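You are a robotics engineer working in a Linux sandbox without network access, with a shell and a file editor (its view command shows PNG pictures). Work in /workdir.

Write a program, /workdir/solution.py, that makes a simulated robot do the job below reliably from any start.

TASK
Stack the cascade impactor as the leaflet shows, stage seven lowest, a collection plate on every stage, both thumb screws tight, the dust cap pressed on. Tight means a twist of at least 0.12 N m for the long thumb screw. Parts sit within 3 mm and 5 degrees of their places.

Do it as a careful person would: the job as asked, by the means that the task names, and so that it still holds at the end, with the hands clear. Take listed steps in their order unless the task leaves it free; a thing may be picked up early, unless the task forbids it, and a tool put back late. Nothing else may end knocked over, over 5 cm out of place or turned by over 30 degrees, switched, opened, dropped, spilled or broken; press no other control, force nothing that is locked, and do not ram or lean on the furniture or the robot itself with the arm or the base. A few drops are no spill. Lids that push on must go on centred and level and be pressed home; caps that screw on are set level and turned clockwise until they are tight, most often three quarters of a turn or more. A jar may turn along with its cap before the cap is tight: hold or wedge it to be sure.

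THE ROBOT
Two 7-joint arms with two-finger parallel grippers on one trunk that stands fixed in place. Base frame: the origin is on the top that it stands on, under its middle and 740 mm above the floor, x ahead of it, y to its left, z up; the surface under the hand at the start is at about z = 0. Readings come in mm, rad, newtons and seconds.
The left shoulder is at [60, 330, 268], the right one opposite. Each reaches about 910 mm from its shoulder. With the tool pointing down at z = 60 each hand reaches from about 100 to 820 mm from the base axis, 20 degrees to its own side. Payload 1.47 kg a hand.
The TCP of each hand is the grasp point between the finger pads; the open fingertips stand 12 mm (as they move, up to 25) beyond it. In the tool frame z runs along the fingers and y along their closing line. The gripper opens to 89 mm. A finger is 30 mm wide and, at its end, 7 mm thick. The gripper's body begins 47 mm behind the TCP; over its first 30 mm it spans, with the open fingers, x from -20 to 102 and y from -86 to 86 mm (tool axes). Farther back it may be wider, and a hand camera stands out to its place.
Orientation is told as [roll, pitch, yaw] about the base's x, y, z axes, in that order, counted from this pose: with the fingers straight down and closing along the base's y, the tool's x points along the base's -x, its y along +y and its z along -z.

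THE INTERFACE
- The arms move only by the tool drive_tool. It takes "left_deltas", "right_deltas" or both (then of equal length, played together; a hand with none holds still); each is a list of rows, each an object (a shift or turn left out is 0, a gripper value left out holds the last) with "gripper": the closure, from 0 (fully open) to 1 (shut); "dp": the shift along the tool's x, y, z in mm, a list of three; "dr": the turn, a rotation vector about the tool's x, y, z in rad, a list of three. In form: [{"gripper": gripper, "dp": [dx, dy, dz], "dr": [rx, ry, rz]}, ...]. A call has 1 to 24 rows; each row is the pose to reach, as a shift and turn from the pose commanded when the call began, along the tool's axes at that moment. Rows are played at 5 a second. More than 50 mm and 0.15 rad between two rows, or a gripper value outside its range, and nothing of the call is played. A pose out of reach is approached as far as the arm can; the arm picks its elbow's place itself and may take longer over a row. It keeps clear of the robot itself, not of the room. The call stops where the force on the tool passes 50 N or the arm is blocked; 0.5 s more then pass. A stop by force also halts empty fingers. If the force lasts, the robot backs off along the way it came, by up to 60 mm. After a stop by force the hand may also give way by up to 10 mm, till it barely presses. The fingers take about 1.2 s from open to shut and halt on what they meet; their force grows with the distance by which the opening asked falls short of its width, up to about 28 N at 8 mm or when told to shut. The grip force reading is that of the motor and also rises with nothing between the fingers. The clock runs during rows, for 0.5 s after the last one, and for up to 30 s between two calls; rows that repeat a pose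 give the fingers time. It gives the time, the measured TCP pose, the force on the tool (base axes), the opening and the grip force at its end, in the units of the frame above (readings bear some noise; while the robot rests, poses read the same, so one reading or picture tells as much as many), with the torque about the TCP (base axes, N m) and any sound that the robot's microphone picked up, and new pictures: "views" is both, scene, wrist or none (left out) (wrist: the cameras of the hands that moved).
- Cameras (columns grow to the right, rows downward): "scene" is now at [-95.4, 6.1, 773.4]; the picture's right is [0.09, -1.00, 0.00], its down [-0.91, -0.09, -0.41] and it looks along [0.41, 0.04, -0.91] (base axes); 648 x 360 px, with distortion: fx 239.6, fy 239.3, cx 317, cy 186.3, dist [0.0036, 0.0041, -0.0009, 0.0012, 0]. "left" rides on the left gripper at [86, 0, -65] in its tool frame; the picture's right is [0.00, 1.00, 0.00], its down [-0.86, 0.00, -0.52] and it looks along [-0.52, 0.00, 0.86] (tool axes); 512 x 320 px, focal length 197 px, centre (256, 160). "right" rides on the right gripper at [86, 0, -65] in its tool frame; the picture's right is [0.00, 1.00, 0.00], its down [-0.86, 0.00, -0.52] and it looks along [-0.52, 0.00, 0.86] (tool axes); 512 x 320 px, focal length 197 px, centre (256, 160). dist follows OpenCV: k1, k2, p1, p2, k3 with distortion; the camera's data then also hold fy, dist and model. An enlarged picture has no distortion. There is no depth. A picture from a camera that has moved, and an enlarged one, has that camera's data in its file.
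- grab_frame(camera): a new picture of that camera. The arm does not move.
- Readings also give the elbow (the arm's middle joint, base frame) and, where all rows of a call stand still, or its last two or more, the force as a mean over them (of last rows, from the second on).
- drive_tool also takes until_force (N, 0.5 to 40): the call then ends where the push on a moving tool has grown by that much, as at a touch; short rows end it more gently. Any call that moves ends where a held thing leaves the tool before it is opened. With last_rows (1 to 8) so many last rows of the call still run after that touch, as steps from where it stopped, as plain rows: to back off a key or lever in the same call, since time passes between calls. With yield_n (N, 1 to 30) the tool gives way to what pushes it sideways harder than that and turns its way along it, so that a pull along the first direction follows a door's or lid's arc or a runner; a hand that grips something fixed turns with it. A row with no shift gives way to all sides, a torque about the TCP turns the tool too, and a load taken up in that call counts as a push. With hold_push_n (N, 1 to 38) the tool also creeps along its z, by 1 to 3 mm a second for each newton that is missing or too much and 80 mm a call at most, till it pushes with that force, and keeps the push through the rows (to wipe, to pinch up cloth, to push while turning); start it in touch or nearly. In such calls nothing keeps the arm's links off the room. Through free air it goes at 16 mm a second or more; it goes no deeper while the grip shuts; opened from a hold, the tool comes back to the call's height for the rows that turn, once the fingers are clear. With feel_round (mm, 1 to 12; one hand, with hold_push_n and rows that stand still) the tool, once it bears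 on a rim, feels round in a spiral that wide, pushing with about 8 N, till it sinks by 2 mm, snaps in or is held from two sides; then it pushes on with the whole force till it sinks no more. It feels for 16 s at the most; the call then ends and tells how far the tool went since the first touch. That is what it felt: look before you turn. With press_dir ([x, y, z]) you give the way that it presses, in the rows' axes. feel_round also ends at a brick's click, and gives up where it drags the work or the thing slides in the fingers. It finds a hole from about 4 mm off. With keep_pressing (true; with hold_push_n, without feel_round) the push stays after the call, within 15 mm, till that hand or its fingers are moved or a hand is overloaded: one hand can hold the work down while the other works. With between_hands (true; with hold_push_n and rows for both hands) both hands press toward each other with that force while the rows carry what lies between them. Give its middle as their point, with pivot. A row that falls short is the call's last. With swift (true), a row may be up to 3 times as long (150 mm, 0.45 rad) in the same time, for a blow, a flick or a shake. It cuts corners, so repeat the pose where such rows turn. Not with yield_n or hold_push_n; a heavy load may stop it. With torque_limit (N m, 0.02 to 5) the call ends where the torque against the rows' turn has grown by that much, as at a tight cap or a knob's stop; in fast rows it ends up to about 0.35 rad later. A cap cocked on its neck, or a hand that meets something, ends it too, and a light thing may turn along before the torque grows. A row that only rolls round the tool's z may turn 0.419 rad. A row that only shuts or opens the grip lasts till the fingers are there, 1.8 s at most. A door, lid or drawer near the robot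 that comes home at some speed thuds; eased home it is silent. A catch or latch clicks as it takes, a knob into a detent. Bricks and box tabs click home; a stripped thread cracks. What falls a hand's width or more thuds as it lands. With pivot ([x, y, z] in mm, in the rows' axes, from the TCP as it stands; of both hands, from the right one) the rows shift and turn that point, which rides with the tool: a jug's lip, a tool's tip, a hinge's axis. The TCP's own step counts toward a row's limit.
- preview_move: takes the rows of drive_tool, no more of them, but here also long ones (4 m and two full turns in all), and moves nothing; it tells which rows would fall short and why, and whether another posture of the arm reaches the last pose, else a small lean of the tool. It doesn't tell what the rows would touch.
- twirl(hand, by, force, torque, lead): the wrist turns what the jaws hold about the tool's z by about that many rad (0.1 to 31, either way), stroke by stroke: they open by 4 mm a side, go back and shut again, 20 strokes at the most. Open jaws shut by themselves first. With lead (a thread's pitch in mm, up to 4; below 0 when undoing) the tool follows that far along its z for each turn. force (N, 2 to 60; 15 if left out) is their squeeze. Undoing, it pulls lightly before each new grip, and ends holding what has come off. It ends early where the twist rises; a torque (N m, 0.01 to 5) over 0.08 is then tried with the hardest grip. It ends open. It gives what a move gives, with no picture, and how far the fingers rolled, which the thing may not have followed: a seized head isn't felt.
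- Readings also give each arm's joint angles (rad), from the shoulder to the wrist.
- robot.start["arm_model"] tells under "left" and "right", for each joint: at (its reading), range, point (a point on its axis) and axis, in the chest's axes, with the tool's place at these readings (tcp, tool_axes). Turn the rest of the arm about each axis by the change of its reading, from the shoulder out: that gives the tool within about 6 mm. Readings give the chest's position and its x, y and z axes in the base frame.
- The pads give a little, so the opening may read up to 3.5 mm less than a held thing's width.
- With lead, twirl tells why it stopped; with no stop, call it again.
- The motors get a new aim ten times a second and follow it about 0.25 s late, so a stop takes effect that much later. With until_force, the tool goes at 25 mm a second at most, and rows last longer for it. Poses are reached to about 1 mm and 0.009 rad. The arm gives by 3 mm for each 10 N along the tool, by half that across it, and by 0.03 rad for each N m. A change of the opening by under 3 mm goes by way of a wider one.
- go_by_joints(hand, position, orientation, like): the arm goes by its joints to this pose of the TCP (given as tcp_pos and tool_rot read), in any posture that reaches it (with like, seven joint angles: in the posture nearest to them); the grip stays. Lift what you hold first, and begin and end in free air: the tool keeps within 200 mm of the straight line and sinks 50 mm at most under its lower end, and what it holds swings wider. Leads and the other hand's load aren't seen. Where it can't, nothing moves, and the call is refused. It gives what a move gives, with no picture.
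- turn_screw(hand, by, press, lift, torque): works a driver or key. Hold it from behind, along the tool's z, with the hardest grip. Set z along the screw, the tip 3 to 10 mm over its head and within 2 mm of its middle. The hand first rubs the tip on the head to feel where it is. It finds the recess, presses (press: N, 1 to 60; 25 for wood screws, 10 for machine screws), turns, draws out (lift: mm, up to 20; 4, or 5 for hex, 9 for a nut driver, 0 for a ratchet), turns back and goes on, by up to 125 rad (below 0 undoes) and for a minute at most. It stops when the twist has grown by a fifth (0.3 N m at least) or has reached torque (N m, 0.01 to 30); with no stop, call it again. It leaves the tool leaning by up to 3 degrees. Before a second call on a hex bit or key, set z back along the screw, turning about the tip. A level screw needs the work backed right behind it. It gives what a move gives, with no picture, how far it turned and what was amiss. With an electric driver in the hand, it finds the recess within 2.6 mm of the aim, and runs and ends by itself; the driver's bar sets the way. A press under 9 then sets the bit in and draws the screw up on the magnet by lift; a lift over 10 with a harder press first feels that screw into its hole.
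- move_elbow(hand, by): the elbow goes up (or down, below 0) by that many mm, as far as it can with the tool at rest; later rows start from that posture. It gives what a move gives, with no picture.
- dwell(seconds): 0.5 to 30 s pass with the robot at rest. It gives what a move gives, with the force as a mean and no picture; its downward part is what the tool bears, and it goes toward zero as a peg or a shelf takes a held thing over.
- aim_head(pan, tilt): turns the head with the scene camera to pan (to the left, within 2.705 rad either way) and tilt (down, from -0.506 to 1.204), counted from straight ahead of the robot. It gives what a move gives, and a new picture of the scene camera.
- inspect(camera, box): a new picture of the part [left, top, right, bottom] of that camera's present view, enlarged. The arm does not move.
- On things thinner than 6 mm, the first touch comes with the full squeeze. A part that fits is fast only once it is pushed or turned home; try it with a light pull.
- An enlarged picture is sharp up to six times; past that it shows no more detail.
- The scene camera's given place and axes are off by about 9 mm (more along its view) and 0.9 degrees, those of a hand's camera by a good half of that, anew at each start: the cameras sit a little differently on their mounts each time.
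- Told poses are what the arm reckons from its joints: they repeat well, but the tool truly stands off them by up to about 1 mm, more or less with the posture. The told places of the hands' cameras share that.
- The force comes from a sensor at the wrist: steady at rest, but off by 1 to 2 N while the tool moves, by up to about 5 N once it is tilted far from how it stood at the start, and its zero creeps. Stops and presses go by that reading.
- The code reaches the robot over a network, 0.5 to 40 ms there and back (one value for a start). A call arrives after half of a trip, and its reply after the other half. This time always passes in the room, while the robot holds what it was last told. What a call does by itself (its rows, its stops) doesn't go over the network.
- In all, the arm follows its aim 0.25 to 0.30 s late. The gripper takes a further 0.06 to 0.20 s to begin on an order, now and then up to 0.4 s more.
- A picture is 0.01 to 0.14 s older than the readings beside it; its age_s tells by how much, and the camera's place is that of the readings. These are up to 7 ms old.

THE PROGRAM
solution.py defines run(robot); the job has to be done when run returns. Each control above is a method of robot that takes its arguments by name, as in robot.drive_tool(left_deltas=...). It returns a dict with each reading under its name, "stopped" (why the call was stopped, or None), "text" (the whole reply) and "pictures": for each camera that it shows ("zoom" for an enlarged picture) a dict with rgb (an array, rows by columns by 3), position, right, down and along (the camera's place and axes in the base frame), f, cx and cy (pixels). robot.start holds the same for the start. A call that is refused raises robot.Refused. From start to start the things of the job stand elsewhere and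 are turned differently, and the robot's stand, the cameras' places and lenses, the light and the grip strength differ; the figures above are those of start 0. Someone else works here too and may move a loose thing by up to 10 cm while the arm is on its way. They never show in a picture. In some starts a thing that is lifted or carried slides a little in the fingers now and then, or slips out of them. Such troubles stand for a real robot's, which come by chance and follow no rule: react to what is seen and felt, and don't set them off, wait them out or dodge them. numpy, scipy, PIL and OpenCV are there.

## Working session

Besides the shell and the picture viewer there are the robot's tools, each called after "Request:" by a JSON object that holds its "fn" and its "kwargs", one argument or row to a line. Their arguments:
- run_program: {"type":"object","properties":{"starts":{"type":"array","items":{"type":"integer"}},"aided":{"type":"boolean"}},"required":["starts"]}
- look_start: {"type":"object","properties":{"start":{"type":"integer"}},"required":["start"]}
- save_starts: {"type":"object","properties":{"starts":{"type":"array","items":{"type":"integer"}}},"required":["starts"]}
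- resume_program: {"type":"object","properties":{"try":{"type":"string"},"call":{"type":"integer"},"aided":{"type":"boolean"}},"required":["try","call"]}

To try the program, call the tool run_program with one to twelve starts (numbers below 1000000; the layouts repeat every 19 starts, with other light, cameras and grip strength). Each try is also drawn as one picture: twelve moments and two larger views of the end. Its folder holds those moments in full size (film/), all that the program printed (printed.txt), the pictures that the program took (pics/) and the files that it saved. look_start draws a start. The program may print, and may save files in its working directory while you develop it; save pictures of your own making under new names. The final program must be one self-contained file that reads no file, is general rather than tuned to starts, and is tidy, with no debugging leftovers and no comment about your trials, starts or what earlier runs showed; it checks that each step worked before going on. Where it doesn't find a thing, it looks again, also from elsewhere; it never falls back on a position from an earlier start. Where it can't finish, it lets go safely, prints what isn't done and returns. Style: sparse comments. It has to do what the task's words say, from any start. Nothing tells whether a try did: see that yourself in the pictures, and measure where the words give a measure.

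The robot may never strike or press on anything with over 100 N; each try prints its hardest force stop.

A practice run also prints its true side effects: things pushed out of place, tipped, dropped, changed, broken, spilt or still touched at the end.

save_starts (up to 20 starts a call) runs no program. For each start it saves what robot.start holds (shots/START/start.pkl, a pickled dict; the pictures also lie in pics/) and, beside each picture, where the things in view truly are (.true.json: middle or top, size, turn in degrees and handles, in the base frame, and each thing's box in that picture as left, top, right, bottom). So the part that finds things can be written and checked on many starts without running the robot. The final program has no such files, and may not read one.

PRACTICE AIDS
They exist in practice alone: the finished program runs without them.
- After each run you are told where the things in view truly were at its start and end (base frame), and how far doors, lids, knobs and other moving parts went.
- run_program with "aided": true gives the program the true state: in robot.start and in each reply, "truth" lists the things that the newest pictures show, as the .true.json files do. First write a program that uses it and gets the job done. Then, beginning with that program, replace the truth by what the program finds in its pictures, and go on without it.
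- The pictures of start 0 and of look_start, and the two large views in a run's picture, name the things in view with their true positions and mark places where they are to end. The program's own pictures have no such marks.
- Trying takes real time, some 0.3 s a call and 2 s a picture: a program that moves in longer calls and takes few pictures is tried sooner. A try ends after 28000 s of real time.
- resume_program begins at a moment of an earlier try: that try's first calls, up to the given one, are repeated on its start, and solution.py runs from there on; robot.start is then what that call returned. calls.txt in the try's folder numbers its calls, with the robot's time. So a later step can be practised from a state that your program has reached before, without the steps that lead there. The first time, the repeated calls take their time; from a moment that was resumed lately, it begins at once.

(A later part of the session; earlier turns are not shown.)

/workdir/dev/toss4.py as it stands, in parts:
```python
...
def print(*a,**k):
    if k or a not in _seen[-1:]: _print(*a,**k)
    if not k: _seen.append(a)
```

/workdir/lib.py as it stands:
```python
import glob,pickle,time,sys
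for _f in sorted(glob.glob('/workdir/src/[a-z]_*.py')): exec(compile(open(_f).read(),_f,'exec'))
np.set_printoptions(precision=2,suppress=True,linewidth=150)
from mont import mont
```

```bash
cd /workdir; for r in runs/040_start*; do echo == $r; grep -E " calib " $r/debug.txt | cut -c1-250; python3 - $r <<'E'
import re,sys,numpy as np
L=[l for l in open(sys.argv[1]+'/debug.txt')]
cur=[]
for l in L:
    if ' knob ' in l and 'TROUBLE' not in l:
        a=re.findall(r'\[([^\]]*)\]',l)
        cur.append(np.array(a[0].split(),float))
    elif ('STATE' in l or 'TROUBLE' in l) and cur:
        c=np.array(cur); print('   n',len(c),'drift',(c[-1]-c[0]).round(1),'maxstep',np.abs(np.diff(c[:,:2],axis=0)).max().round(1) if len(c)>1 else 0, l.strip()[:60]); cur=[]
E
done 2>&1 | cut -c1-230 | head -120
```

```text
== runs/040_start233
61 calib left green stage 6 [0.22 0.74 7.72] [ 6.38 10.29  3.55] [418.61 103.27  22.01] [ 0.31 -0.44  0.19 -2.58  0.82 -0.12  0.87  0.4   0.27  0.09  0.08  0.15 -1.73 -0.06 -0.07  1.16 -0.8  -0.28]
81 calib right red stage 6 [-0.91  5.28  0.69] [3.6  5.53 3.24] [224.61  99.86  21.98] [ 2.21 -1.17  0.17 -0.26  0.54 -0.07 -0.16 -0.03  0.37 -1.08 -0.46  0.14 -0.87  1.09 -0.15  1.91  0.01 -0.59]
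   n 9 drift [ 0.3 -0.9 -6.4] maxstep 1.0 798 STATE
   n 8 drift [ 2.7  0.8 -7. ] maxstep 3.4 893 STATE
   n 2 drift [-0.2  0.9 -1.6] maxstep 0.9 912 STATE
   n 2 drift [ 0.2 -1.2 -1.3] maxstep 1.2 932 STATE
== runs/040_start234
41 calib left black stage 6 [ 5.71 -3.67 -3.19] [-3.16 -2.45 -3.33] [199.04 -87.15  22.02] [ 0.61 -0.79 -0.07 -1.88  0.65 -0.16  0.08  0.49 -0.06  0.13  0.05 -0.09 -0.98  0.24  0.09  1.74 -0.87  0.11]
58 calib right green stage 6 [ 3.21 -0.21 -2.42] [-7.94 -0.88  1.31] [ 371.37 -125.03   22.  ] [ 1.05  2.84 -0.18 -0.52 -1.04 -0.54 -1.83 -0.25 -0.05  1.85 -0.26  0.28  0.1  -0.76 -0.06 -0.38  1.8   0.24]
   n 9 drift [-1.3  6.6 -6.4] maxstep 6.7 702 STATE
   n 9 drift [-1.2  0.6 -5.8] maxstep 1.1 793 STATE
   n 2 drift [-1.   0.3 -0.5] maxstep 1.0 813 STATE
   n 2 drift [-0.7  1.  -0.3] maxstep 1.0 833 STATE
== runs/040_start235
36 calib left red stage 6 [-2.05 -2.57  4.84] [-5.64  0.33 -0.69] [490.25 296.53  22.  ] [ 0.3   0.41  0.5   1.75  0.38  0.26  0.24 -2.92 -0.12 -0.59 -2.28 -0.26 -0.54  0.85 -0.23 -0.44  0.54 -0.15]
52 calib right purple stage 6 [-2.7   0.8   3.18] [-6.13  9.86  7.14] [450.47 118.28  22.01] [ 0.29 -1.57 -0.21 -0.93  1.07  0.37  0.03  1.1  -0.36  0.19 -0.18 -0.33 -0.23  0.17  0.19  0.45 -0.78  0.17]
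   n 9 drift [-1.2  0.2 -6.7] maxstep 1.4 639 STATE
   n 9 drift [ 2.3 -2.  -5.5] maxstep 3.3 731 STATE
   n 2 drift [-1.2  0.7 -0.8] maxstep 1.2 750 STATE
   n 2 drift [-1.1 -0.2 -0.1] maxstep 1.1 770 STATE
== runs/040_start236
35 calib left orange stage 6 [-3.08 -0.06 11.3 ] [-3.58  0.9   3.15] [221.13 675.37  22.01] [ 0.    2.02  0.16  0.09 -0.46 -0.07 -0.48 -2.11 -0.36  1.64  0.47 -0.12  0.51  0.01  0.39 -4.58 -0.01  0.2 ]
54 calib right red stage 6 [ 0.92 -0.28 -3.08] [-1.7   4.43  1.27] [252.89 154.71  22.01] [-1.04  0.74 -0.18 -0.31 -0.59  0.08  0.2   0.42  0.04  1.28  0.66 -0.08  0.76 -2.34 -0.17 -0.7  -0.11  0.13]
   n 10 drift [-3.7  0.9 -5.8] maxstep 2.7 819 STATE
   n 9 drift [-5.1  1.2 -5.7] maxstep 4.8 906 STATE
   n 2 drift [-0.4  0.6  0.1] maxstep 0.6 925 STATE
   n 2 drift [0.6 0.6 0.7] maxstep 0.6 945 STATE
== runs/040_start237
36 calib left green stage 6 [ 0.48 -5.03  5.88] [ 2.23  1.99 -1.33] [384.48 163.44  22.02] [-0.51 -3.95 -0.08  0.76  3.95  0.67  0.53  0.2  -0.33 -0.84 -0.37  0.28  0.01  3.45 -0.66  0.01 -1.4  -0.4 ]
57 calib right black stage 6 [ 1.65 -7.73 11.73] [4.36 2.75 0.6 ] [119.6  120.45  22.04] [ 1.8   0.15 -0.25 -2.19  0.15  0.    0.03  0.46 -0.12  0.3  -0.89  0.03 -1.86 -0.68  0.18  0.77  0.57  0.32]
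   n 10 drift [-0.3 -1.3 -6.4] maxstep 0.8 646 STATE
   n 8 drift [-5.7  1.1 -6.6] maxstep 4.8 737 STATE
   n 2 drift [-0.8  0.6 -1.2] maxstep 0.8 756 STATE
   n 2 drift [-0.1 -1.3 -0.5] maxstep 1.3 779 STATE
== runs/040_start238
37 calib left orange stage 6 [ 1.09 -0.48  5.5 ] [-6.58 -2.01 -2.82] [424.81 376.78  22.02] [-0.07  0.06 -0.07 -1.05  0.2  -0.22  0.59  2.06  0.11  0.45 -0.34 -0.02 -0.58 -1.85  0.08  0.41  0.04  0.04]
53 calib right plate 6 [-1.02 -0.82  2.4 ] [-1.8   6.28  5.32] [291.29 -86.63  10.03] [-0.82  0.35 -0.76 -1.56  0.16 -0.19  1.98  0.5  -0.41  1.4   1.05  0.22 -0.19 -1.04  0.38 -0.04 -2.99  0.84]
   n 9 drift [-1.1  0.9 -5.3] maxstep 1.5 604 STATE
   n 9 drift [-2.9  1.4 -5.8] maxstep 1.2 693 STATE
   n 2 drift [-0.4  1.1  0.1] maxstep 1.1 712 STATE
   n 2 drift [-0.8  0.7 -0.1] maxstep 0.8 736 STATE
== runs/040_start239
36 calib left purple stage 6 [ 4.82 -2.9   1.84] [-0.61  0.01 -0.68] [447.49 419.74  22.01] [-0.46 -0.11 -0.16  0.31 -2.05 -0.47  0.05  3.29  0.33 -2.29  0.    0.35  0.37 -2.05  0.32  0.85  2.8  -0.29]
52 calib right red stage 6 [ 4.58  0.94 -4.19] [-8.86 -3.99 -4.66] [470.41 120.51  22.  ] [ 1.84 -0.11  0.19  0.43 -0.03  0.16 -0.26 -0.23  0.42 -3.78 -3.78 -0.98 -0.99  0.43  0.26  0.88  2.87 -0.41]
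   n 9 drift [-1.1  0.4 -6.4] maxstep 1.2 584 STATE
   n 9 drift [-0.3  0.6 -5.5] maxstep 0.5 662 STATE
   n 2 drift [-0.5  0.9 -0.3] maxstep 0.9 682 STATE
   n 2 drift [-0.3 -0.2  0.2] maxstep 0.3 702 STATE
== runs/040_start240
45 calib left yellow stage 6 [-4.03 -2.32 -4.47] [-5.2   1.01 -0.49] [435.88 351.51  22.  ] [-0.95 -0.02 -0.13  1.24 -0.01  0.06  0.74 -1.58  0.22 -0.99  1.38  0.02  0.13  2.59 -0.16 -0.11 -1.84 -0.16]
63 calib right red stage 6 [-4.85  0.94  1.13] [1.61 5.24 7.29] [429.53  65.99  22.01] [ 3.47 -0.15  0.36 -0.66 -0.1   0.   -0.05  0.62 -0.32 -0.63 -1.26 -0.04 -1.3  -0.38  0.11  3.19  1.73 -0.23]
   n 8 drift [-0.4  0.5 -5.1] maxstep 0.4 606 STATE
   n 9 drift [-0.8  0.2 -6.1] maxstep 0.6 690 STATE
   n 2 drift [ 0.   0.8 -0.3] maxstep 0.8 709 STATE
   n 2 drift [-0.2  0.   0. ] maxstep 0.2 730 STATE
== runs/040_start241
29 calib left blue stage 4 [-2.71 -6.63 -1.21] [-1.72  9.19  4.49] [283.51  24.36  22.01] [-0.2  -0.59 -0.38  0.21  0.67 -0.05  0.37  0.67  0.02 -0.39 -0.79  0.37]
44 calib left black stage 4 [-2.29 -7.56 -1.84] [-4.78  7.34  3.88] [210.27 -38.25  22.01] [-0.21 -0.53  0.08  0.21  0.58 -0.29  0.34  0.58  0.08 -0.35 -0.66  0.13]
64 calib left red stage 6 [-2.52 -5.99 -1.36] [1.38 7.89 5.58] [  99.37 -101.43   22.01] [-0.42  0.11 -0.36  0.18  0.05  0.08 -0.32  0.64 -0.15  0.77 -0.57 -0.05  1.21 -0.72 -0.03 -1.83  0.41  0.23]
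81 calib right blue stage 6 [ 2.6   6.47 -4.64] [-0.42  3.79  0.31] [282.71  24.62  21.97] [-1.07 -1.14 -0.39  0.14 -1.16 -0.3   0.01 11.22  0.55 -7.83  2.88  0.21  0.95 -0.26 -0.28  1.99 -0.16  0.27]
106 calib right black stage 6 [ 2.99  6.72 -4.27] [-1.6   0.53 -1.18] [209.38 -38.7   21.97] [ 0.22 -0.6   0.35  0.01 -0.98 -0.06 -0.44  3.69 -0.01 -2.43 -0.14 -0.71  0.17 -0.59  0.3   2.96  2.18  0.02]
   n 9 drift [-12.7 -14.1  -6. ] maxstep 2.7 723 STATE
   n 9 drift [-16.5   5.9  -5.2] maxstep 8.6 814 STATE
   n 2 drift [-1.6  0.5 -0.8] maxstep 1.6 833 STATE
   n 1 drift [0. 0. 0.] maxstep 0 840 TROUBLE tightening the knob is not where it should be
   n 1 drift [0. 0. 0.] maxstep 0 852 TROUBLE tightening the knob is not where it should be
   n 1 drift [0. 0. 0.] maxstep 0 864 TROUBLE tightening the knob is not where it should be
   n 1 drift [0. 0. 0.] maxstep 0 876 TROUBLE tightening the knob is not where it should be
   n 1 drift [0. 0. 0.] maxstep 0 888 TROUBLE tightening the knob is not where it should be
   n 1 drift [0. 0. 0.] maxstep 0 900 TROUBLE tightening the knob is not where it should be
== runs/040_start243
59 calib left black stage 6 [-1.08  4.9   1.68] [5.88 0.21 0.34] [376.83 434.15  21.98] [-0.68  0.62 -0.03  0.07 -0.09 -0.05  0.04 -0.58  0.05  1.39  0.81  0.22  0.6  -0.1  -0.18 -1.92 -0.51  0.12]
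75 calib right plate 6 [-6.8  -5.3   9.08] [-2.83  3.62  2.95] [314.33 -58.42  10.03] [-1.22 -0.35 -0.5  -0.1   1.09 -0.61  0.2   1.05  0.    1.74 -0.09  0.05  0.8  -0.27  0.48 -1.46 -1.3   0.42]
   n 8 drift [-0.3  0.5 -6.4] maxstep 0.4 867 STATE
   n 8 drift [-0.3 -2.  -5.9] maxstep 1.5 956 STATE
   n 2 drift [ 0.  -1.4 -0.5] maxstep 1.4 975 STATE
   n 2 drift [-0.2  0.8 -0.9] maxstep 0.8 995 STATE
== runs/040_start245
87 calib left black stage 6 [ 4.7  -6.45 12.45] [-2.71  5.83  0.85] [ 38.47 661.71  22.02] [-0.76  0.58  0.64  0.75  0.17  0.51  0.41 -2.11 -0.41  0.38  0.3   0.4   0.26  0.56 -0.6  -3.74 -0.67 -0.38]
106 calib right green stage 6 [ 3.58  8.57 -5.29] [ 5.72 -3.3  -0.6 ] [346.44 286.01  21.99] [ 0.38 -4.08 -0.53 -5.26  0.1  -0.67 -0.47  3.24  1.39  0.02  0.49  0.55  0.05 -0.13  0.56  5.73 -0.4  -0.38]
   n 10 drift [-1.1  0.8 -5.5] maxstep 0.9 926 STATE
   n 10 drift [-4.3  0.3 -5.7] maxstep 1.8 1011 STATE
   n 2 drift [-0.5  0.8  0.1] maxstep 0.8 1032 STATE
   n 2 drift [-1.   0.6 -0.3] maxstep 1.0 1052 STATE
== runs/040_start246
36 calib left orange stage 6 [  8.95  -0.38 -10.54] [ 3.6  -3.87 -3.22] [317.04  29.6   21.98] [-1.59  0.12 -0.36  1.59  0.04  0.16 -0.02 -0.67 -0.44  0.19  0.54  0.1   1.24  0.5   0.12 -2.49 -0.63  0.31]
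52 calib right yellow stage 6 [ 1.39 -3.76 -6.17] [ 1.72 -5.46 -4.31] [340.41 -99.6   22.  ] [-0.26  1.2  -0.43  0.1  -0.35 -0.06 -0.35  0.15 -0.02  1.96 -0.4  -0.1   0.63 -1.99  0.17 -2.72  0.92  0.55]
   n 9 drift [-1.3  0.4 -6.3] maxstep 1.2 735 STATE
   n 9 drift [-1.8  1.8 -5.2] maxstep 1.0 822 STATE
   n 2 drift [-1.2  0.3 -0.1] maxstep 1.2 842 STATE
   n 2 drift [-0.5  0.6  0.2] maxstep 0.6 862 STATE
```

```bash
cd /workdir; cat src/d_arm.py; cat vw.py
```

```text
# ---------------------------------------------------------------- driving an arm

class Arm:
    def __init__(self, robot, hand, readings):
        self.robot, self.hand, self.readings = robot, hand, readings
        self.aim = self.pose
        self.opening = FULL_OPENING
        self.mount = np.zeros(6)
        self.calibrated = False
        self.camera_offsets = []
        self.lens = View.of(readings['pictures'][hand])
        self.load = None

    @property
    def pose(self):
        axes = Rotation.from_euler('xyz', self.read('tool_rot')).as_matrix() @ DOWN
        return self.read('tcp_pos'), axes

    @property
    def joints(self):
        return self.read('joint angles')

    def read(self, name):
        return np.array(self.readings[f'{self.hand}_{name}'], float)

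    def call(self, control, **arguments):
        try:
            reply = getattr(self.robot, control)(**arguments)
        except self.robot.Refused as refusal:
            raise Blocked(f'{control} refused: {refusal}')
        self.readings.update(reply)
        if self.load and control != 'dwell' and 'left the tool' in str(reply.get('stopped')):
            self.aim = self.pose
            raise Dropped(f'the {self.load.thing.name} has slipped out')
        return reply

    def spheres(self):
        if self.load is None:
            return hand_spheres(self.opening)
        return np.vstack([hand_spheres(self.load.thing.kind.width), self.load.spheres()])

    def jump(self, q):
        """A straight joint move; tells whether the arm kept to it."""
        for stop in pieces(self.hand, self.joints, q):
            tcp, axes = tool_pose(self.hand, stop)
            reply = self.call('go_by_joints', hand=self.hand, position=tcp.tolist(), like=stop.tolist(),
                              orientation=Rotation.from_matrix(axes @ DOWN).as_euler('xyz').tolist())
            self.aim = tcp, axes
            if reply['stopped'] or norm(self.pose[0] - tcp) > 8:
                self.aim = self.pose
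                raise Trouble(f"the {self.hand} arm was stopped: {reply['stopped']}")
            if np.abs(self.joints - stop).max() > 0.45:
                DEBUG('DEVIATED', self.hand, stop, self.joints)
                return False
        return True

    def rows(self, tcp, axes, step):
        origin, frame = self.aim
        shift, twist = (tcp - origin) @ frame, rotvec(frame.T @ axes)
        count = int(max(norm(shift) / step, norm(twist) / 0.14)) + 1
        return [{'dp': (shift * k / count).tolist(), 'dr': (twist * k / count).tolist()} for k in range(1, count + 1)]

    def can_play(self, rows):
        return 'fall short' not in self.call('preview_move', **{f'{self.hand}_deltas': rows})['text']

    def reaches(self, tcp, axes):
        return self.can_play(self.rows(tcp, axes, 40)[-24:])

    def drive(self, rows, **options):
        origin, frame = self.aim
        reply = self.call('drive_tool', **{f'{self.hand}_deltas': rows}, **options)
        shift, twist = frame @ rows[-1].get('dp', np.zeros(3)), np.array(rows[-1].get('dr', np.zeros(3)))
        self.aim = origin + shift, frame @ spin(twist)
        if {'hold_push_n', 'yield_n'} & set(options) or 'out of reach' in reply['text']:
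            self.aim = self.pose
        elif reply['stopped']:
            share = (self.pose[0] - origin) @ shift / max(shift @ shift, 1e-6)
            self.aim = origin + shift * share, frame @ spin(twist * share)
        return reply

    def move(self, tcp, axes=None, step=30, **options):
        """A straight move of the tool; tells whether it got there."""
        axes = self.aim[1] if axes is None else axes
        while True:
            rows = self.rows(tcp, axes, step)
            reply = self.drive(rows[:24], **options)
            if reply['stopped'] or 'out of reach' in reply['text']:
                return False
            if len(rows) <= 24:
                return True

    def shift(self, by, **options):
        return self.move(self.aim[0] + by, **options)

    def grip(self, opening):
        if opening != self.opening:
            self.opening = opening
            self.drive([{'gripper': float(np.clip(1 - opening / FULL_OPENING, 0, 1))}] * 2)
        return float(self.read('grip_width'))

    def holds(self):
        return self.read('grip_width') > self.load.thing.kind.width / 2

    def roll_rows(self, goal):
        """Rows that bring the last joint to an angle, counted clockwise."""
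        angle = goal - joint_signs(self.hand)[6] * self.joints[6]
        return [{'dr': [0, 0, turned]} for turned in np.linspace(0, angle, int(abs(angle) / 0.41) + 2)[1:]]

    def roll(self, goal, opening, **options):
        """Sets the fingers and turns about the tool's axis; tells whether the turn was completed."""
        rows = self.roll_rows(goal)
        if opening != self.opening:
            self.opening = opening
            rows.insert(0, {'gripper': 1 - opening / FULL_OPENING})
        tcp = self.aim[0]
        if self.drive(rows, **options)['stopped']:
            self.aim = tcp, self.pose[1]
            return False
        return True

    def twirl(self, angle, torque):
        """Turns a knob on; tells whether the twist rose to the torque."""
        reply = self.call('twirl', hand=self.hand, by=angle, lead=THREAD_PITCH, torque=torque)
        self.aim, self.opening = self.pose, float(self.read('grip_width'))
        return 'torque asked' in str(reply['stopped'])

    def settle(self, point, goal, tolerance=0.3, level=False):
        """Corrects the aim until a point of the tool frame stands over the goal, or at it."""
        for attempt in range(10):
            tcp, axes = self.pose
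            error = (goal - tcp - axes @ point) * [1, 1, level]
            if norm(error) < tolerance + 0.03 * attempt or norm(error) > 5:
                break
            self.shift(0.7 * error)

    def on_load(self, points):
        """Where points of the held part are."""
        tcp, axes = self.pose
        return tcp + (self.load.at + points @ self.load.axes.T) @ axes.T

    def height_over(self, goal):
        return (self.on_load(np.zeros(3)) - goal)[2]

    def mounted(self, view, mount=None):
        mount = self.mount if mount is None else mount
        return View(view.position + view.axes @ mount[:3], view.axes @ spin(mount[3:]), view.f, view.centre, view.rgb)

    def camera(self, tcp, axes):
        """The view that the hand's camera would have from a pose."""
        lens = self.lens
        return self.mounted(View(tcp + axes @ CAMERA_PLACE, axes @ CAMERA_AXES, lens.f, lens.centre, lens.rgb))

    def picture(self, box=None):
        if box is None:
            told = View.of(self.call('grab_frame', camera=self.hand)['pictures'][self.hand])
        else:
            told = View.of(self.call('inspect', camera=self.hand, box=box)['pictures']['zoom'])
        axes = told.axes @ CAMERA_AXES.T
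        self.camera_offsets.append(told.position - axes @ CAMERA_PLACE - self.pose[0])
        told.position = told.position - np.median(self.camera_offsets, 0)
        view = self.mounted(told)
        view.told, view.tool = told, (told.position - axes @ CAMERA_PLACE, axes)
        return view

    def close_up(self, points, margin=10.0):
        camera = self.camera(*self.pose)
        uv = camera.pixels(np.reshape(points, (-1, 1, 3)) + margin * grid([-1, 1], [-1, 1], [0])).reshape(-1, 2)
        size = camera.size * np.clip((np.ptp(uv, axis=0) / camera.size).max(), 1 / 6, 1)
        corner = np.clip((uv.min(0) + uv.max(0) - size) / 2, 0, camera.size - size)
        view = self.picture(np.r_[corner, corner + size].round().astype(int).tolist())
        view.close = True
        return view


class Load:
    """A held part, by the foot and axes with which it is to stand, in the tool frame; up is its own axis in those."""

    def __init__(self, thing, tool, at, axes, up=UP):
        self.thing, self.at, self.axes, self.up = thing, (at - tool[0]) @ tool[1], tool[1].T @ axes, up

    @property
    def lean(self):
        return np.arcsin(self.axes[0, 2])

    def spheres(self):
        body = self.thing.kind.spheres(self.up)
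        return np.c_[self.at + body[:, :3] @ self.axes.T, body[:, 3]]

    def tool_pose(self, at, yaw):
        """Where the tool has to be for the part to stand level at a place."""
        axes = turn(2, yaw) @ self.axes.T
        return at - axes @ self.at, axes
from lib import *
def load(run):
    V=pickle.load(open(glob.glob(f'runs/{run}/views.pkl')[0],'rb'))
    for d in V:
        d['view']=v=View(d['position'],d['axes'],d['f'],d['centre'],cv2.imdecode(d['png'],1));v.tool=d['tool'];v.close=v.f>200
    return V
def show(V,cols=4,scale=.7,out='tmp/m.png'):
    ims=[]
    for d in V:
        im=d['view'].rgb[...,::-1].astype(np.uint8).copy();cv2.putText(im,f"{d['n']} {d['tag']}",(3,18),0,.6,(0,255,255),1);ims.append(im)
    mont(out,ims,cols,scale)
if __name__=='__main__':
    V=load(sys.argv[1]);a=sys.argv[2:]
    show([d for d in V if d['tag'] in a or str(d['n']) in a or any('-' in x and int(x.split('-')[0])<=d['n']<=int(x.split('-')[1]) for x in a)])
```

```bash
cd /workdir; sed -n 664,700p runs/040_start241/calls.txt | cut -c1-260; cat t52.py; cat dev/hooks.py
```

```text
664 832.9 s preview_move
665 832.9 s inspect
666 833.0 s inspect
667 834.4 s drive_tool
668 836.2 s drive_tool
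669 836.2 s preview_move
670 836.2 s preview_move
671 838.2 s drive_tool
672 838.2 s inspect
673 839.0 s drive_tool
674 840.8 s drive_tool
675 841.6 s drive_tool
676 846.5 s drive_tool
677 850.6 s drive_tool
678 850.7 s inspect
679 851.4 s drive_tool
680 852.2 s drive_tool
681 852.9 s drive_tool
682 854.7 s drive_tool
683 856.3 s drive_tool
684 860.6 s drive_tool
685 864.7 s drive_tool
686 864.8 s inspect
687 865.5 s drive_tool
688 866.2 s drive_tool
689 868.1 s drive_tool
690 869.4 s drive_tool
691 873.4 s drive_tool
692 877.5 s drive_tool
693 877.5 s inspect
694 878.3 s drive_tool
695 879.0 s drive_tool
696 879.8 s drive_tool
697 880.5 s drive_tool
698 881.2 s drive_tool
699 886.5 s drive_tool
700 890.7 s drive_tool
from vw import *
import re
def knobs(r):
    V=[d for d in load(r) if d['tag']=='see_knob'];T=open(f'runs/{r}/debug.txt').read()
    for d in V:
        m=re.search(rf"^{d['n']} knob \w+ \[([^\]]*)\] \[([^\]]*)\]",T,re.M)
        if m: d['at']=np.array(m.group(1).split(),float);d['prior']=d['at']-np.array(m.group(2).split(),float);d['run']=r;yield d
def draw(d,at,outline=SCREW.outline,K=2):
    v=d['view'];im=cv2.resize(np.clip(v.rgb*2,0,255)[...,::-1].astype(np.uint8),None,fx=K,fy=K,interpolation=cv2.INTER_CUBIC)
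    for p in v.pixels(at+v.facing(outline,at,np.eye(3))[:,0]): cv2.circle(im,tuple(((p+.5)*K).astype(int).tolist()),1,(0,255,0),-1)
    c=((v.pixels(at+152*UP)+.5)*K).astype(int);im=np.pad(im,((200,200),(200,200),(0,0)))[c[1]+50:c[1]+350,c[0]+50:c[0]+350].copy()
    cv2.putText(im,str(d['n']),(3,18),0,.6,(0,255,255),1);return im
if __name__=='__main__':
    ims=[]
    for d in knobs(sys.argv[1]):
        a,_,s=d['view'].fit(SCREW.outline,d['prior'],np.eye(3),10,10);print(d['n'],int(d['view'].f),d['at'],a,round(s,2))
        ims.append(draw(d,d['at']))
    mont('tmp/m.png',ims[:15],5,1)
import pickle,time,traceback,sys
np.set_printoptions(precision=2,suppress=True,linewidth=400,legacy='1.25')
_log=open('debug.txt','w');_V=[];_S={'n':0,'truth':None}
def DEBUG(*a): print(_S['n'],*[round(float(x),2) if isinstance(x,(float,np.floating)) else x for x in a],file=_log,flush=True)
_call=Arm.call
def _c(self,control,**a):
    try: r=_call(self,control,**a)
    except Blocked as e:
        DEBUG('REFUSED',self.hand,str(e)[:90],self.joints,np.array(a.get('like',0)));raise
    except Dropped as e:
        _S['n']+=1;DEBUG('DROPPED',control,self.hand,e,self.pose[0]);raise
    _S['n']+=1
    x=[l for l in r['text'].split('\n') if l and not l.startswith(('left_','right_','chest','head','time','truth')) and 'joints allow' not in l and 'f, cx and cy' not in l and 'every row is in reach' not in l]
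    if x and control!='grab_frame': DEBUG('   *',control,self.hand,' | '.join(x)[:400])
    if r.get('truth') and control=='grab_frame': _S['truth']=list(r['truth'])
    if r.get('truth') and control=='inspect' and _S['truth'] is not None: _S['truth']=_S['truth']+[t for t in r['truth'] if not any(u['name']==t['name'] and u['centre']==t['centre'] for u in _S['truth'])]
    return r
Arm.call=_c
_pic=Arm.picture
def _p(self,box=None):
    v=_pic(self,box);f=sys._getframe(1)
    if f.f_code.co_name=='close_up': f=f.f_back
    _V.append(dict(n=_S['n'],tag=f.f_code.co_name,hand=self.hand,position=v.position,axes=v.axes,f=v.f,centre=v.centre,tool=v.tool,offset=self.camera_offsets[-1],truth=_S['truth'] if box is None else None,
        load=self.load and (self.load.thing.name,self.load.at,self.load.axes),png=cv2.imencode('.png',v.rgb.astype(np.uint8))[1]))
    return v
Arm.picture=_p
def _save(j):
    pickle.dump(_V,open('views.pkl','wb'))
    print('cpu %.0f'%time.process_time())
_K={k.name:k for k in (BASE,STAGE,PLATE,FILTER,CONE,YOKE,SCREW,CAP)}
def _t(t): return {**t.__dict__,'kind':t.kind.name}
def _u(d):
    t=Thing(_K[d['kind']],d['at']);t.__dict__.update({**d,'kind':t.kind});return t
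def _state(j):
    s=dict(things=[_t(t) for t in j.things],stack=[_t(t) for t in j.stack],rest={k:getattr(j,k) for k in('fixtures','screw_stand','cells','unseen','on_table','leaflet')},
      arms=[dict(d={k:getattr(a,k) for k in('aim','opening','mount','calibrated','camera_offsets')},load=a.load and (_t(a.load.thing),a.load.at,a.load.axes)) for a in j.arms],
      readings={k:v for k,v in j.readings.items() if k not in('pictures','truth')},n=_S['n'])
    pickle.dump(s,open(f"state{_S['n']}.pkl",'wb'));return 'STATE'
def _restore(robot,s):
    pic=dict(position=np.zeros(3),right=[1.,0,0],down=[0,1.,0],along=[0,0,1.],f=197.0,cx=256,cy=160,rgb=np.zeros((320,512,3),np.uint8))
    robot.start.update({**s['readings'],**robot.start,'pictures':{'left':pic,'right':pic}})
    j=Job(robot);j.things=[_u(d) for d in s['things']];j.stack=[_u(d) for d in s['stack']];j.__dict__.update(s['rest']);_S['n']=s['n']
    for a,d in zip(j.arms,s['arms']):
        a.__dict__.update(d['d'])
        if d['load']: a.load=Load(_u(d['load'][0]),(np.zeros(3),np.eye(3)),*d['load'][1:])
    return j
def truth(j,arm):
    r=arm.call('inspect',camera=arm.hand,box=[216,150,296,250])
    DEBUG('T',*[(t['name'][-5:],*map(int,t['centre'][:2]),int(t['yaw']),t['tilt'],*map(int,t['foot_top_z'])) for t in r.get('truth',[]) if t['name'][-4:] in('crew','yoke','cone',' cap','base')])
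_MISS=[]
def MISS(): return _MISS.pop(0) if _MISS else 0
```

```bash
cd /workdir; OMP_NUM_THREADS=1 python3 t52.py 040_start241
```

```text
666 578 [ 375.41 -271.58   71.84] [ 375.52 -271.54   72.11] 0.61
672 446 [ 373.9  -271.05   71.66] [ 373.84 -271.03   71.72] 0.49
678 399 [ 371.9  -273.57   71.21] [ 371.95 -273.6    71.18] 0.49
686 395 [ 370.77 -275.29   70.13] [ 370.84 -275.3    70.04] 0.49
693 391 [ 370.28 -277.27   69.24] [ 370.28 -277.26   69.24] 0.52
701 387 [ 368.69 -279.73   68.24] [ 368.73 -279.76   68.2 ] 0.57
707 387 [ 366.62 -281.41   67.47] [ 366.71 -281.45   67.39] 0.58
711 384 [ 364.64 -284.13   66.68] [ 364.55 -284.1    66.78] 0.6
719 382 [ 362.73 -285.64   65.79] [ 362.75 -285.62   65.78] 0.59
763 525 [ 302.12 -184.88   71.86] [ 302.25 -184.79   72.19] 0.5
769 429 [ 300.78 -184.42   71.31] [ 300.83 -184.41   71.28] 0.41
775 453 [ 292.22 -184.96   71.03] [ 292.33 -184.99   70.74] 0.45
782 432 [ 291.04 -182.56   69.68] [ 291.02 -182.54   69.7 ] 0.47
787 431 [ 290.3  -181.44   69.36] [ 290.23 -181.42   69.45] 0.48
792 431 [ 288.39 -182.12   68.59] [ 288.27 -182.1    68.73] 0.46
797 429 [ 287.42 -181.24   68.08] [ 287.41 -181.25   68.06] 0.47
804 429 [ 286.65 -180.22   67.02] [ 286.63 -180.21   67.04] 0.49
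809 429 [ 285.66 -178.97   66.67] [ 285.65 -178.97   66.67] 0.48
818 525 [ 286.44 -178.37   66.67] [ 286.44 -178.38   66.67] 0.56
824 460 [ 284.85 -177.92   65.87] [ 284.9  -177.92   65.82] 0.47
838 576 [ 365.1  -281.5    70.34] [ 365.19 -281.51   70.53] 0.1
850 576 [ 366.01 -281.87   71.16] [ 365.83 -281.88   56.83] 0.09
862 576 [ 361.39 -282.74   59.6 ] [ 361.15 -282.88   58.98] 0.09
874 573 [ 365.15 -284.75   63.02] [ 349.66 -268.12   55.6 ] 0.09
886 576 [ 361.07 -282.3    59.89] [ 360.84 -282.33   59.46] 0.09
898 573 [ 362.  -282.3   61.7] [ 362.12 -282.28   61.99] 0.09
```

View /workdir/tmp/m.png

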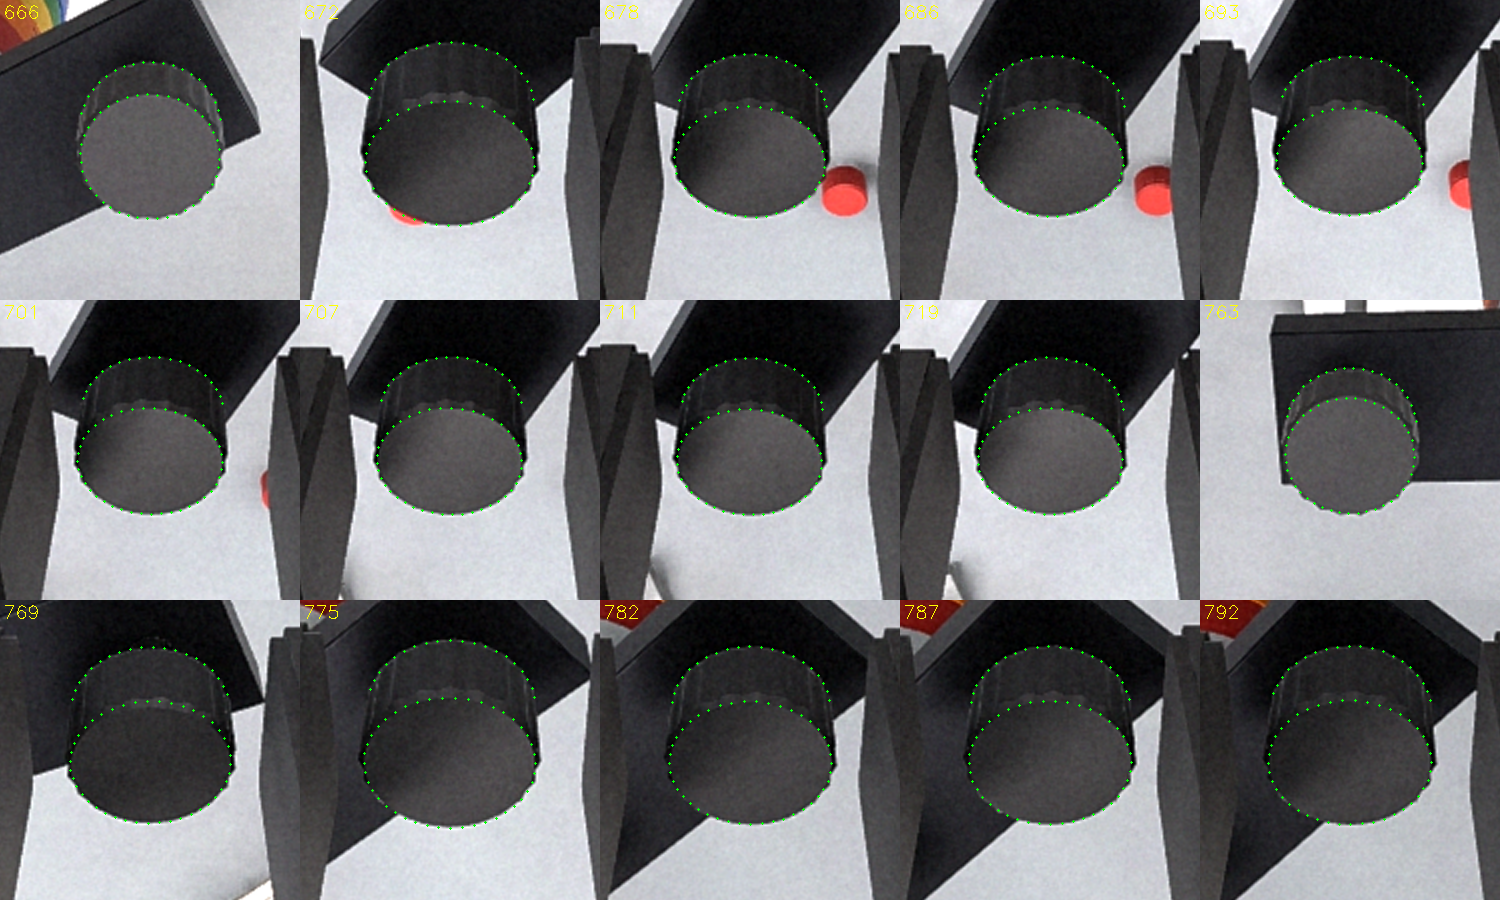

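```bash
cd /workdir; for r in runs/03[0-9]_start* runs/040_start*; do [ -f $r/debug.txt ] || continue; l=$(grep -E "^[0-9]+ locate \[.* 222\. +\]" $r/debug.txt | head -1); [ -n "$l" ] && echo "$r $l"; done | cut -c1-150; sed -n 1,200p src/b_parts.py | grep -n -i -E "screw|POST|FOOT|YOKE" | cut -c1-200
```

```text
runs/036_start209 619 locate [270.88 154.39 222.  ] [ 1.28 -1.62  0.  ] 0.0 0.64
runs/036_start210 795 locate [197.94 150.59 222.  ] [-0.51 -0.53  0.  ] 0.0 0.61
runs/036_start212 652 locate [165.56 130.48 222.  ] [-1.01  0.97  0.  ] 0.0 0.64
runs/036_start214 1271 locate [204.18 -53.25 222.  ] [-0.01 -0.6   0.  ] 0.0 0.66
runs/036_start215 701 locate [ 336.31 -308.68  222.  ] [0.46 1.48 0.  ] 0.0 0.68
runs/036_start217 938 locate [209.92 331.53 222.  ] [2.14 0.58 0.  ] 0.0 0.62
runs/036_start69 577 locate [339.49 211.77 222.  ] [ 0.52 -1.42  0.  ] 0.0 0.62
runs/037_start221 748 locate [341.75 211.15 222.  ] [-0.15 -0.77  0.  ] 0.0 0.63
runs/037_start222 783 locate [ 331.97 -228.55  222.  ] [-0.58 -0.17  0.  ] 0.0 0.65
runs/037_start223 731 locate [ 284.54 -350.79  222.  ] [0.23 0.39 0.  ] 0.0 0.67
runs/037_start224 833 locate [210.1   52.09 222.  ] [-1.13  0.59  0.  ] 0.0 0.69
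runs/037_start225 802 locate [233.55 124.23 222.  ] [-0.78  0.41  0.  ] 0.0 0.61
runs/037_start226 925 locate [214.56 302.24 222.  ] [3.45 1.14 0.  ] 0.0 0.62
runs/037_start227 890 locate [ 338.37 -311.66  222.  ] [-0.44  0.3   0.  ] 0.0 0.66
runs/037_start228 760 locate [272.7  153.23 222.  ] [ 0.61 -0.46  0.  ] 0.0 0.65
runs/037_start229 786 locate [197.44 151.67 222.  ] [-0.54 -0.62  0.  ] 0.0 0.61
runs/037_start230 764 locate [370.2  366.08 222.  ] [-0.83 -0.73  0.  ] 0.0 0.62
runs/037_start231 759 locate [166.2  131.17 222.  ] [1.07 1.1  0.  ] 0.0 0.66
runs/037_start232 757 locate [258.14 165.58 222.  ] [0.24 0.02 0.  ] 0.0 0.67
runs/038_start222 773 locate [ 335.91 -225.85  222.  ] [-1.45 -1.73  0.  ] 0.0 0.65
runs/040_start233 950 locate [200.49 -52.77 222.  ] [-0.68 -0.15  0.  ] 0.0 0.67
runs/040_start234 849 locate [ 336.07 -311.4   222.  ] [0.12 1.46 0.  ] 0.0 0.67
runs/040_start235 810 locate [310.03 241.4  222.  ] [-0.42  0.26  0.  ] 0.0 0.61
runs/040_start236 961 locate [210.9 332.5 222. ] [-1.04 -0.64  0.  ] 0.0 0.65
runs/040_start237 796 locate [224.93 129.79 222.  ] [-1.6   0.25  0.  ] 0.0 0.66
runs/040_start238 780 locate [287.95 273.15 222.  ] [-1.65 -1.01  0.  ] 0.0 0.65
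runs/040_start239 722 locate [322.03 231.11 222.  ] [-1.06  0.    0.  ] 0.0 0.65
runs/040_start240 746 locate [339.36 212.43 222.  ] [-0.38  1.3   0.  ] 0.0 0.6
runs/040_start243 1013 locate [208.84  50.47 222.  ] [0.38 0.31 0.  ] 0.0 0.66
runs/040_start245 1098 locate [215.65 299.22 222.  ] [-2.18 -1.27  0.  ] 0.0 0.63
runs/040_start246 878 locate [ 352.99 -319.06  222.  ] [0.24 0.87 0.  ] 0.0 0.69
29:        self.bite = bite  # height of the fingertips over the part's foot
41:        if self is SCREW:
44:        if self is YOKE:
51:POST_SPAN, POST_HEIGHT, SHANK, STAND_FLOOR, STAND_HEIGHT = 60.0, 75.0, 143.0, 8.0, 60.0
56:POSTS = np.vstack([ring(r, z, s * POST_SPAN) for s in (1, -1) for r, z in ((8.9, 75), (5.9, 75), (3.15, 72))])
57:BASE = Kind('base', 90, 75, 16, [spigot(SEAT_HEIGHT), POSTS, rectangle(85, 45, 12, pitch=5)], 170)
63:YOKE = Kind('yoke', 32, 11, 2.5, [rectangle(74, 16, 11), rectangle(74, 16, 0, True), ring(9.8, 11),
64:                                  ring(3.8, 11, POST_SPAN), ring(3.8, 11, -POST_SPAN)], 148)
65:SCREW = Kind('screw', 24, 155, 143.5, [ring(11.1, 155), ring(11.8, SHANK + 0.6, outward=True)], border=35)
67:POST = Kind('post', 18, POST_HEIGHT, 20, [ring(8.9, POST_HEIGHT)])
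69:FOOTPRINT = np.vstack([POSTS, rectangle(85, 45, 12)])
71:YOKE_HOLE = np.vstack([ring(3.8, 0), ring(3.8, -YOKE.height, outward=True) * [[1], [1], [-1]]])
72:SCREW_TIP = np.vstack([line((0, s * r, a), (0, s * r, b), (-1, 0, 0), 2)
83:    SCREW: [(2.6, 0), (2.6, SHANK), (11.7, SHANK), (11.7, 155), (0, 155), (0, 0)],
94:    """A part on the table, by the middle of its foot."""
109:            posts = [block(at + s * POST_SPAN * heading(self.yaw), POST_HEIGHT, 9 + grown) for s in (1, -1)]
110:            return posts + [block(at, 12, grown, (85, 45), self.yaw), block(at, SEAT_HEIGHT + 4, 28 + grown),
112:        if kind is YOKE:
```

```bash
cd /workdir; sed -n 1,175p src/c_vision.py
```

```text
# ---------------------------------------------------------------- pictures

def edge_field(image):
    """Edge strength relative to the local contrast, as a vector at twice the angle of the edge's normal."""
    smooth = cv2.GaussianBlur(image, (0, 0), 0.8)
    gx, gy = cv2.Sobel(smooth, -1, 1, 0) / 8, cv2.Sobel(smooth, -1, 0, 1) / 8
    xx, yy, xy = (gx * gx).sum(2), (gy * gy).sum(2), (gx * gy).sum(2)
    energy = xx + yy
    scale = cv2.dilate(energy, np.ones((5, 5))) + 4 * np.median(energy[::3, ::3]) + 0.3
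    return np.dstack([(xx - yy) / scale, 2 * xy / scale])


def without_shadows(field):
    levels = (127.5 + 127 * field).astype(np.uint8)
    return field + 1 - np.dstack([cv2.medianBlur(part, 13) for part in cv2.split(levels)]) / np.float32(127)


def lookup(image, uv, border=cv2.BORDER_CONSTANT):
    flat = np.clip(uv, -9999, 9999).astype(np.float32).reshape(-1, uv.shape[-2], 2)
    values = cv2.remap(image, flat, None, cv2.INTER_LINEAR, borderMode=border)
    return values.reshape(uv.shape[:-1] + image.shape[2:])


def distinct(ranked, spacing, count):
    kept = []
    while len(ranked) and len(kept) < count:
        kept.append(ranked[0])
        ranked = ranked[norm(ranked - ranked[0]) > spacing]
    return np.array(kept)


class View:
    def __init__(self, position, axes, f, centre, rgb):
        self.position, self.axes, self.f, self.centre = position, axes, f, np.array(centre)
        self.rgb = np.asarray(rgb, np.float32)
        self.size = np.array(self.rgb.shape[1::-1])
        self.fields = {}
        self.told = self.tool = None
        self.close = False

    @classmethod
    def of(cls, picture):
        rgb, f, centre = picture['rgb'], picture['f'], (picture['cx'] - 0.5, picture['cy'] - 0.5)
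        if 'dist' in picture:
            lens = np.array([[f, 0, centre[0]], [0, f, centre[1]], [0, 0, 1]])
            rgb = cv2.undistort(np.ascontiguousarray(rgb), lens, np.array(picture['dist'], float))
        axes = spin(rotvec(np.stack([picture[k] for k in ('right', 'down', 'along')], 1)))
        return cls(np.array(picture['position'], float), axes, f, centre, rgb)

    def pixels(self, points):
        seen = (points - self.position) @ self.axes
        return seen[..., :2] / np.maximum(seen[..., 2:], 1) * self.f + self.centre

    def on_plane(self, uv, z):
        rays = np.insert((uv - self.centre) / self.f, 2, 1, -1) @ self.axes.T
        return self.position + rays * (z - self.position[2]) / np.minimum(rays[..., 2:], -0.05)

    def frames(self, points):
        uv = self.pixels(points)
        return np.all((uv > 1) & (uv < self.size - 2), -1)

    def grain(self, points):
        """The stretch of the table that a pixel covers."""
        steps = np.stack([self.pixels(points + e) - self.pixels(points) for e in np.eye(3)[:2]], -1)
        return np.maximum(np.abs(np.linalg.det(steps)), 1e-6) ** -0.5

    def colours(self, points):
        return lookup(self.rgb, self.pixels(points), cv2.BORDER_REPLICATE)

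    def edges(self, blur=0):
        if not self.fields:
            self.fields[0] = without_shadows(edge_field(self.rgb)) if self.close else edge_field(self.rgb)
        if blur not in self.fields:
            self.fields[blur] = cv2.GaussianBlur(self.fields[0], (0, 0), blur)
        return self.fields[blur]

    def match(self, outline, at, axes, blur=0):
        """How well an outline lies on edges, from about 0 to 1, for one pose or many."""
        seen_axes = (axes.swapaxes(-1, -2) @ self.axes).astype(np.float32)
        outline = outline.astype(np.float32)
        points = outline[:, 0] @ seen_axes + ((at - self.position) @ self.axes).astype(np.float32)[..., None, :]
        ways = outline[:, 1] @ seen_axes
        flat = points[..., :2] / np.maximum(points[..., 2:], 1)
        dx, dy = np.moveaxis(ways[..., :2] - flat * ways[..., 2:], -1, 0)
        field = lookup(self.edges(blur), flat * self.f + self.centre.astype(np.float32))
        along = (field[..., 0] * (dy * dy - dx * dx) - 2 * field[..., 1] * dx * dy) / (dx * dx + dy * dy + 1e-9)
        return along.mean(-1)

    def facing(self, outline, at, axes):
        return outline[((self.position - at - outline[:, 0] @ axes.T) * (outline[:, 2] @ axes.T)).sum(1) > 0]

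    def fit(self, outline, at, axes, across, depth=0.0, turns=(0, 0, 0), pivot=None):
        """The best (place, axes, match) of an outline within the given ranges, found from coarse to fine."""
        outline = self.facing(outline, at, axes)
        pivot = np.median(outline[:, 0, 2]) * UP if pivot is None else pivot
        ranges = np.r_[np.broadcast_to(across, 2), depth, turns]
        free = np.flatnonzero(ranges)

        def poses(values):
            x = np.zeros((len(values), 6))
            x[:, free] = values
            middle = at + axes @ pivot + x[:, :2] @ axes[:, :2].T
            rays = self.position - middle
            turned = axes @ spin(x[:, 3:])
            return middle + rays * x[:, 2:3] / (rays @ axes[:, 2:]) - turned @ pivot, turned

        places, turned = poses(np.vstack([np.zeros(len(free)), np.eye(len(free)) * 1e-3]))
        uv = self.pixels(places[:, None] + outline[:, 0] @ turned.transpose(0, 2, 1))
        per_pixel = np.minimum(1e-3 / np.maximum(norm(uv[1:] - uv[0]).max(1), 1e-9), ranges[free])
        step = 1.0
        while np.prod(2 * np.round(ranges[free] / per_pixel / step) + 1) > 2500:
            step *= 1.2
        tried = grid(*[np.arange(-n, n + 1) for n in np.round(ranges[free] / per_pixel / step)]) * step
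        around = grid(*[[-1, 0, 1]] * len(free))
        around = around[np.abs(around).sum(1) <= 2]
        while True:
            scores = self.match(outline[::2] if step > 2 else outline, *poses(tried * per_pixel), int(step / 1.7))
            best = distinct(tried[np.argsort(-scores)[:300]], 1.5 * max(step, 1), 14 if step > 0.7 else 3)
            if step < 0.1:
                place, turned = poses(best[:1] * per_pixel)
                return place[0], turned[0], float(scores.max())
            step *= 0.7
            tried = (best[:, None] + around * step).reshape(-1, len(free))
            tried = np.clip(tried, -ranges[free] / per_pixel, ranges[free] / per_pixel)


# ---------------------------------------------------------------- finding things

def shade(view, at, z, radii):
    """Colours on circles round a part's axis, relative to the table's colour."""
    around = heading(np.linspace(0, 2 * np.pi, 24, endpoint=False))
    own = view.colours(np.vstack([at * [1, 1, 0] + z * UP + r * around for r in radii]))
    table = view.colours(np.vstack([at * [1, 1, 0] + z * UP + (max(radii) + r) * around for r in (18, 25, 32)]))
    return own / np.maximum(np.median(table, 0), 1)


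def colour_name(shades):
    hue, saturation, value = cv2.cvtColor(np.median(shades, 0).reshape(1, 1, 3), cv2.COLOR_RGB2HSV)[0, 0]
    if saturation > 0.33 and saturation * value > 0.2:
        return min(HUES, key=lambda name: abs(wrap(hue - HUES[name], 360)))
    return 'black' if value < 0.55 else 'grey'


def unbroken(view, outline, at, axes):
    """Whether every side of a round outline lies on edges."""
    outline = view.facing(outline, at, axes)
    sides = bearing(outline[:, 0].T) % (2 * np.pi) // (np.pi / 3)
    return min(view.match(outline[sides == k], at, axes) for k in range(6)) > 0.12


def examine(view, kind, at, across, depth=0.0, yaw=None):
    """The thing with the shape of this kind that stands near a place, or None."""
    sweep = {BASE: np.pi / 2 if yaw is None else 0.1, YOKE: 0.1}.get(kind, 0)
    if kind in (PLATE, FILTER):
        foot, _, score = view.fit(FILTER.outline, at, np.eye(3), across, depth)
        face = shade(view, foot, foot[2] + 10, (5, 10, 14, 16)).mean(1)
        kind = FILTER if score > 0.48 and face.mean() > 1.25 and face.std() < 0.07 * face.mean() else PLATE
    at, axes, score = view.fit(kind.outline, at, turn(2, yaw or 0.0), across, depth, (0, 0, sweep))
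    colour, right = None, False
    if kind is STAGE:
        colour = colour_name(shade(view, at, at[2] + 20, (19, 22, 25)))
        right = colour != 'grey' and score > 0.25
    elif kind in (PLATE, FILTER):
        right = score > 0.3 and colour_name(shade(view, at, at[2] + 10, (5, 10, 18))) == 'grey'
    elif kind is CAP:
        right = score > 0.42 and colour_name(shade(view, at, at[2] + 15, (3, 7))) == 'red'
    elif kind is SCREW:
        face = shade(view, at, at[2] + 155, (2, 5, 8)).mean(1)
        least_score, lightest, most_grain = (0.33, 1.1, 0.16) if view.close else (0.42, 0.7, 0.07)
        right = score > least_score and face.mean() < lightest and face.std() < most_grain * face.mean()
    elif kind is CONE:
        bore = shade(view, at, at[2] + 62, (1, 2.5)).mean()
        right = score > 0.27 and bore < 0.8 and colour_name(shade(view, at, at[2] + 24, (20, 24))) == 'grey'
```

```bash
cd /workdir; cat dev/res.py; cat dev/full.py; cat build.py; sed -n 660,666p runs/040_start241/calls.txt
```

```text
def run(robot):
    j=_restore(robot,STATE)
    try:
        for a in j.arms: a.aim=a.pose
        steps=j.steps();k=len(j.stack)+1+(len(j.stacked(SCREW))==2)
        for name,step in steps[k:]:
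            j.attempt(name,step)
        print('DONE')
    except Exception: print(traceback.format_exc()[-700:])
    _save(j)
_run=run;_J=[]
_init=Job.__init__
def _i(self,robot): _init(self,robot);_J.append(self)
Job.__init__=_i
def side_view(j):
    b=j.base;poses=[(b.at+190*heading(a)+190*UP,down(a+np.pi,-0.75),0) for a in b.yaw+np.array([1.2,1.57,1.9,-1.2,-1.57,-1.9])]
    arm=j.reach(lambda:j.plan(j.arms,poses,hand_spheres(89),0),89).arm
    arm.close_up(b.at+grid([-60,60],[-60,60],[0,230]));arm.close_up(b.at+grid([-50,50],[-50,50],[205]))
def run(robot):
    try:
        _run(robot)
        j=_J[0];r=j.call('grab_frame',camera=min(j.arms,key=lambda a:apart(a.pose[0],j.base.at)).hand)
        DEBUG('END',*[(t['name'][:3],*map(int,t['centre'][:2]),t['tilt'],int(t['foot_top_z'][0])) for t in sorted(r.get('truth',[]),key=lambda t:t['foot_top_z'][0])])
        if SIDE_VIEW: side_view(j)
    except Exception: print(traceback.format_exc()[-500:])
    _save(None)
SIDE_VIEW=False
import sys,glob,base64,zlib
parts=sorted(glob.glob('/workdir/src/[a-z]_*.py'))
s=''.join(open(p).read().rstrip('\n')+'\n' for p in parts)
for extra in sys.argv[1:]:
    if extra.endswith('.pkl'): s+='\nimport base64,zlib\nSTATE=pickle.loads(zlib.decompress(base64.b64decode(%r)))\n'%base64.b64encode(zlib.compress(open(extra,'rb').read()))
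    else: s+='\n\n'+open(extra).read()
open('/workdir/solution.py','w').write(s)
compile(s,'solution.py','exec')
print(len(s.split('\n')),'lines')
660 827.2 s drive_tool
661 829.6 s drive_tool
662 830.9 s drive_tool
663 832.6 s drive_tool
664 832.9 s preview_move
665 832.9 s inspect
666 833.0 s inspect
```

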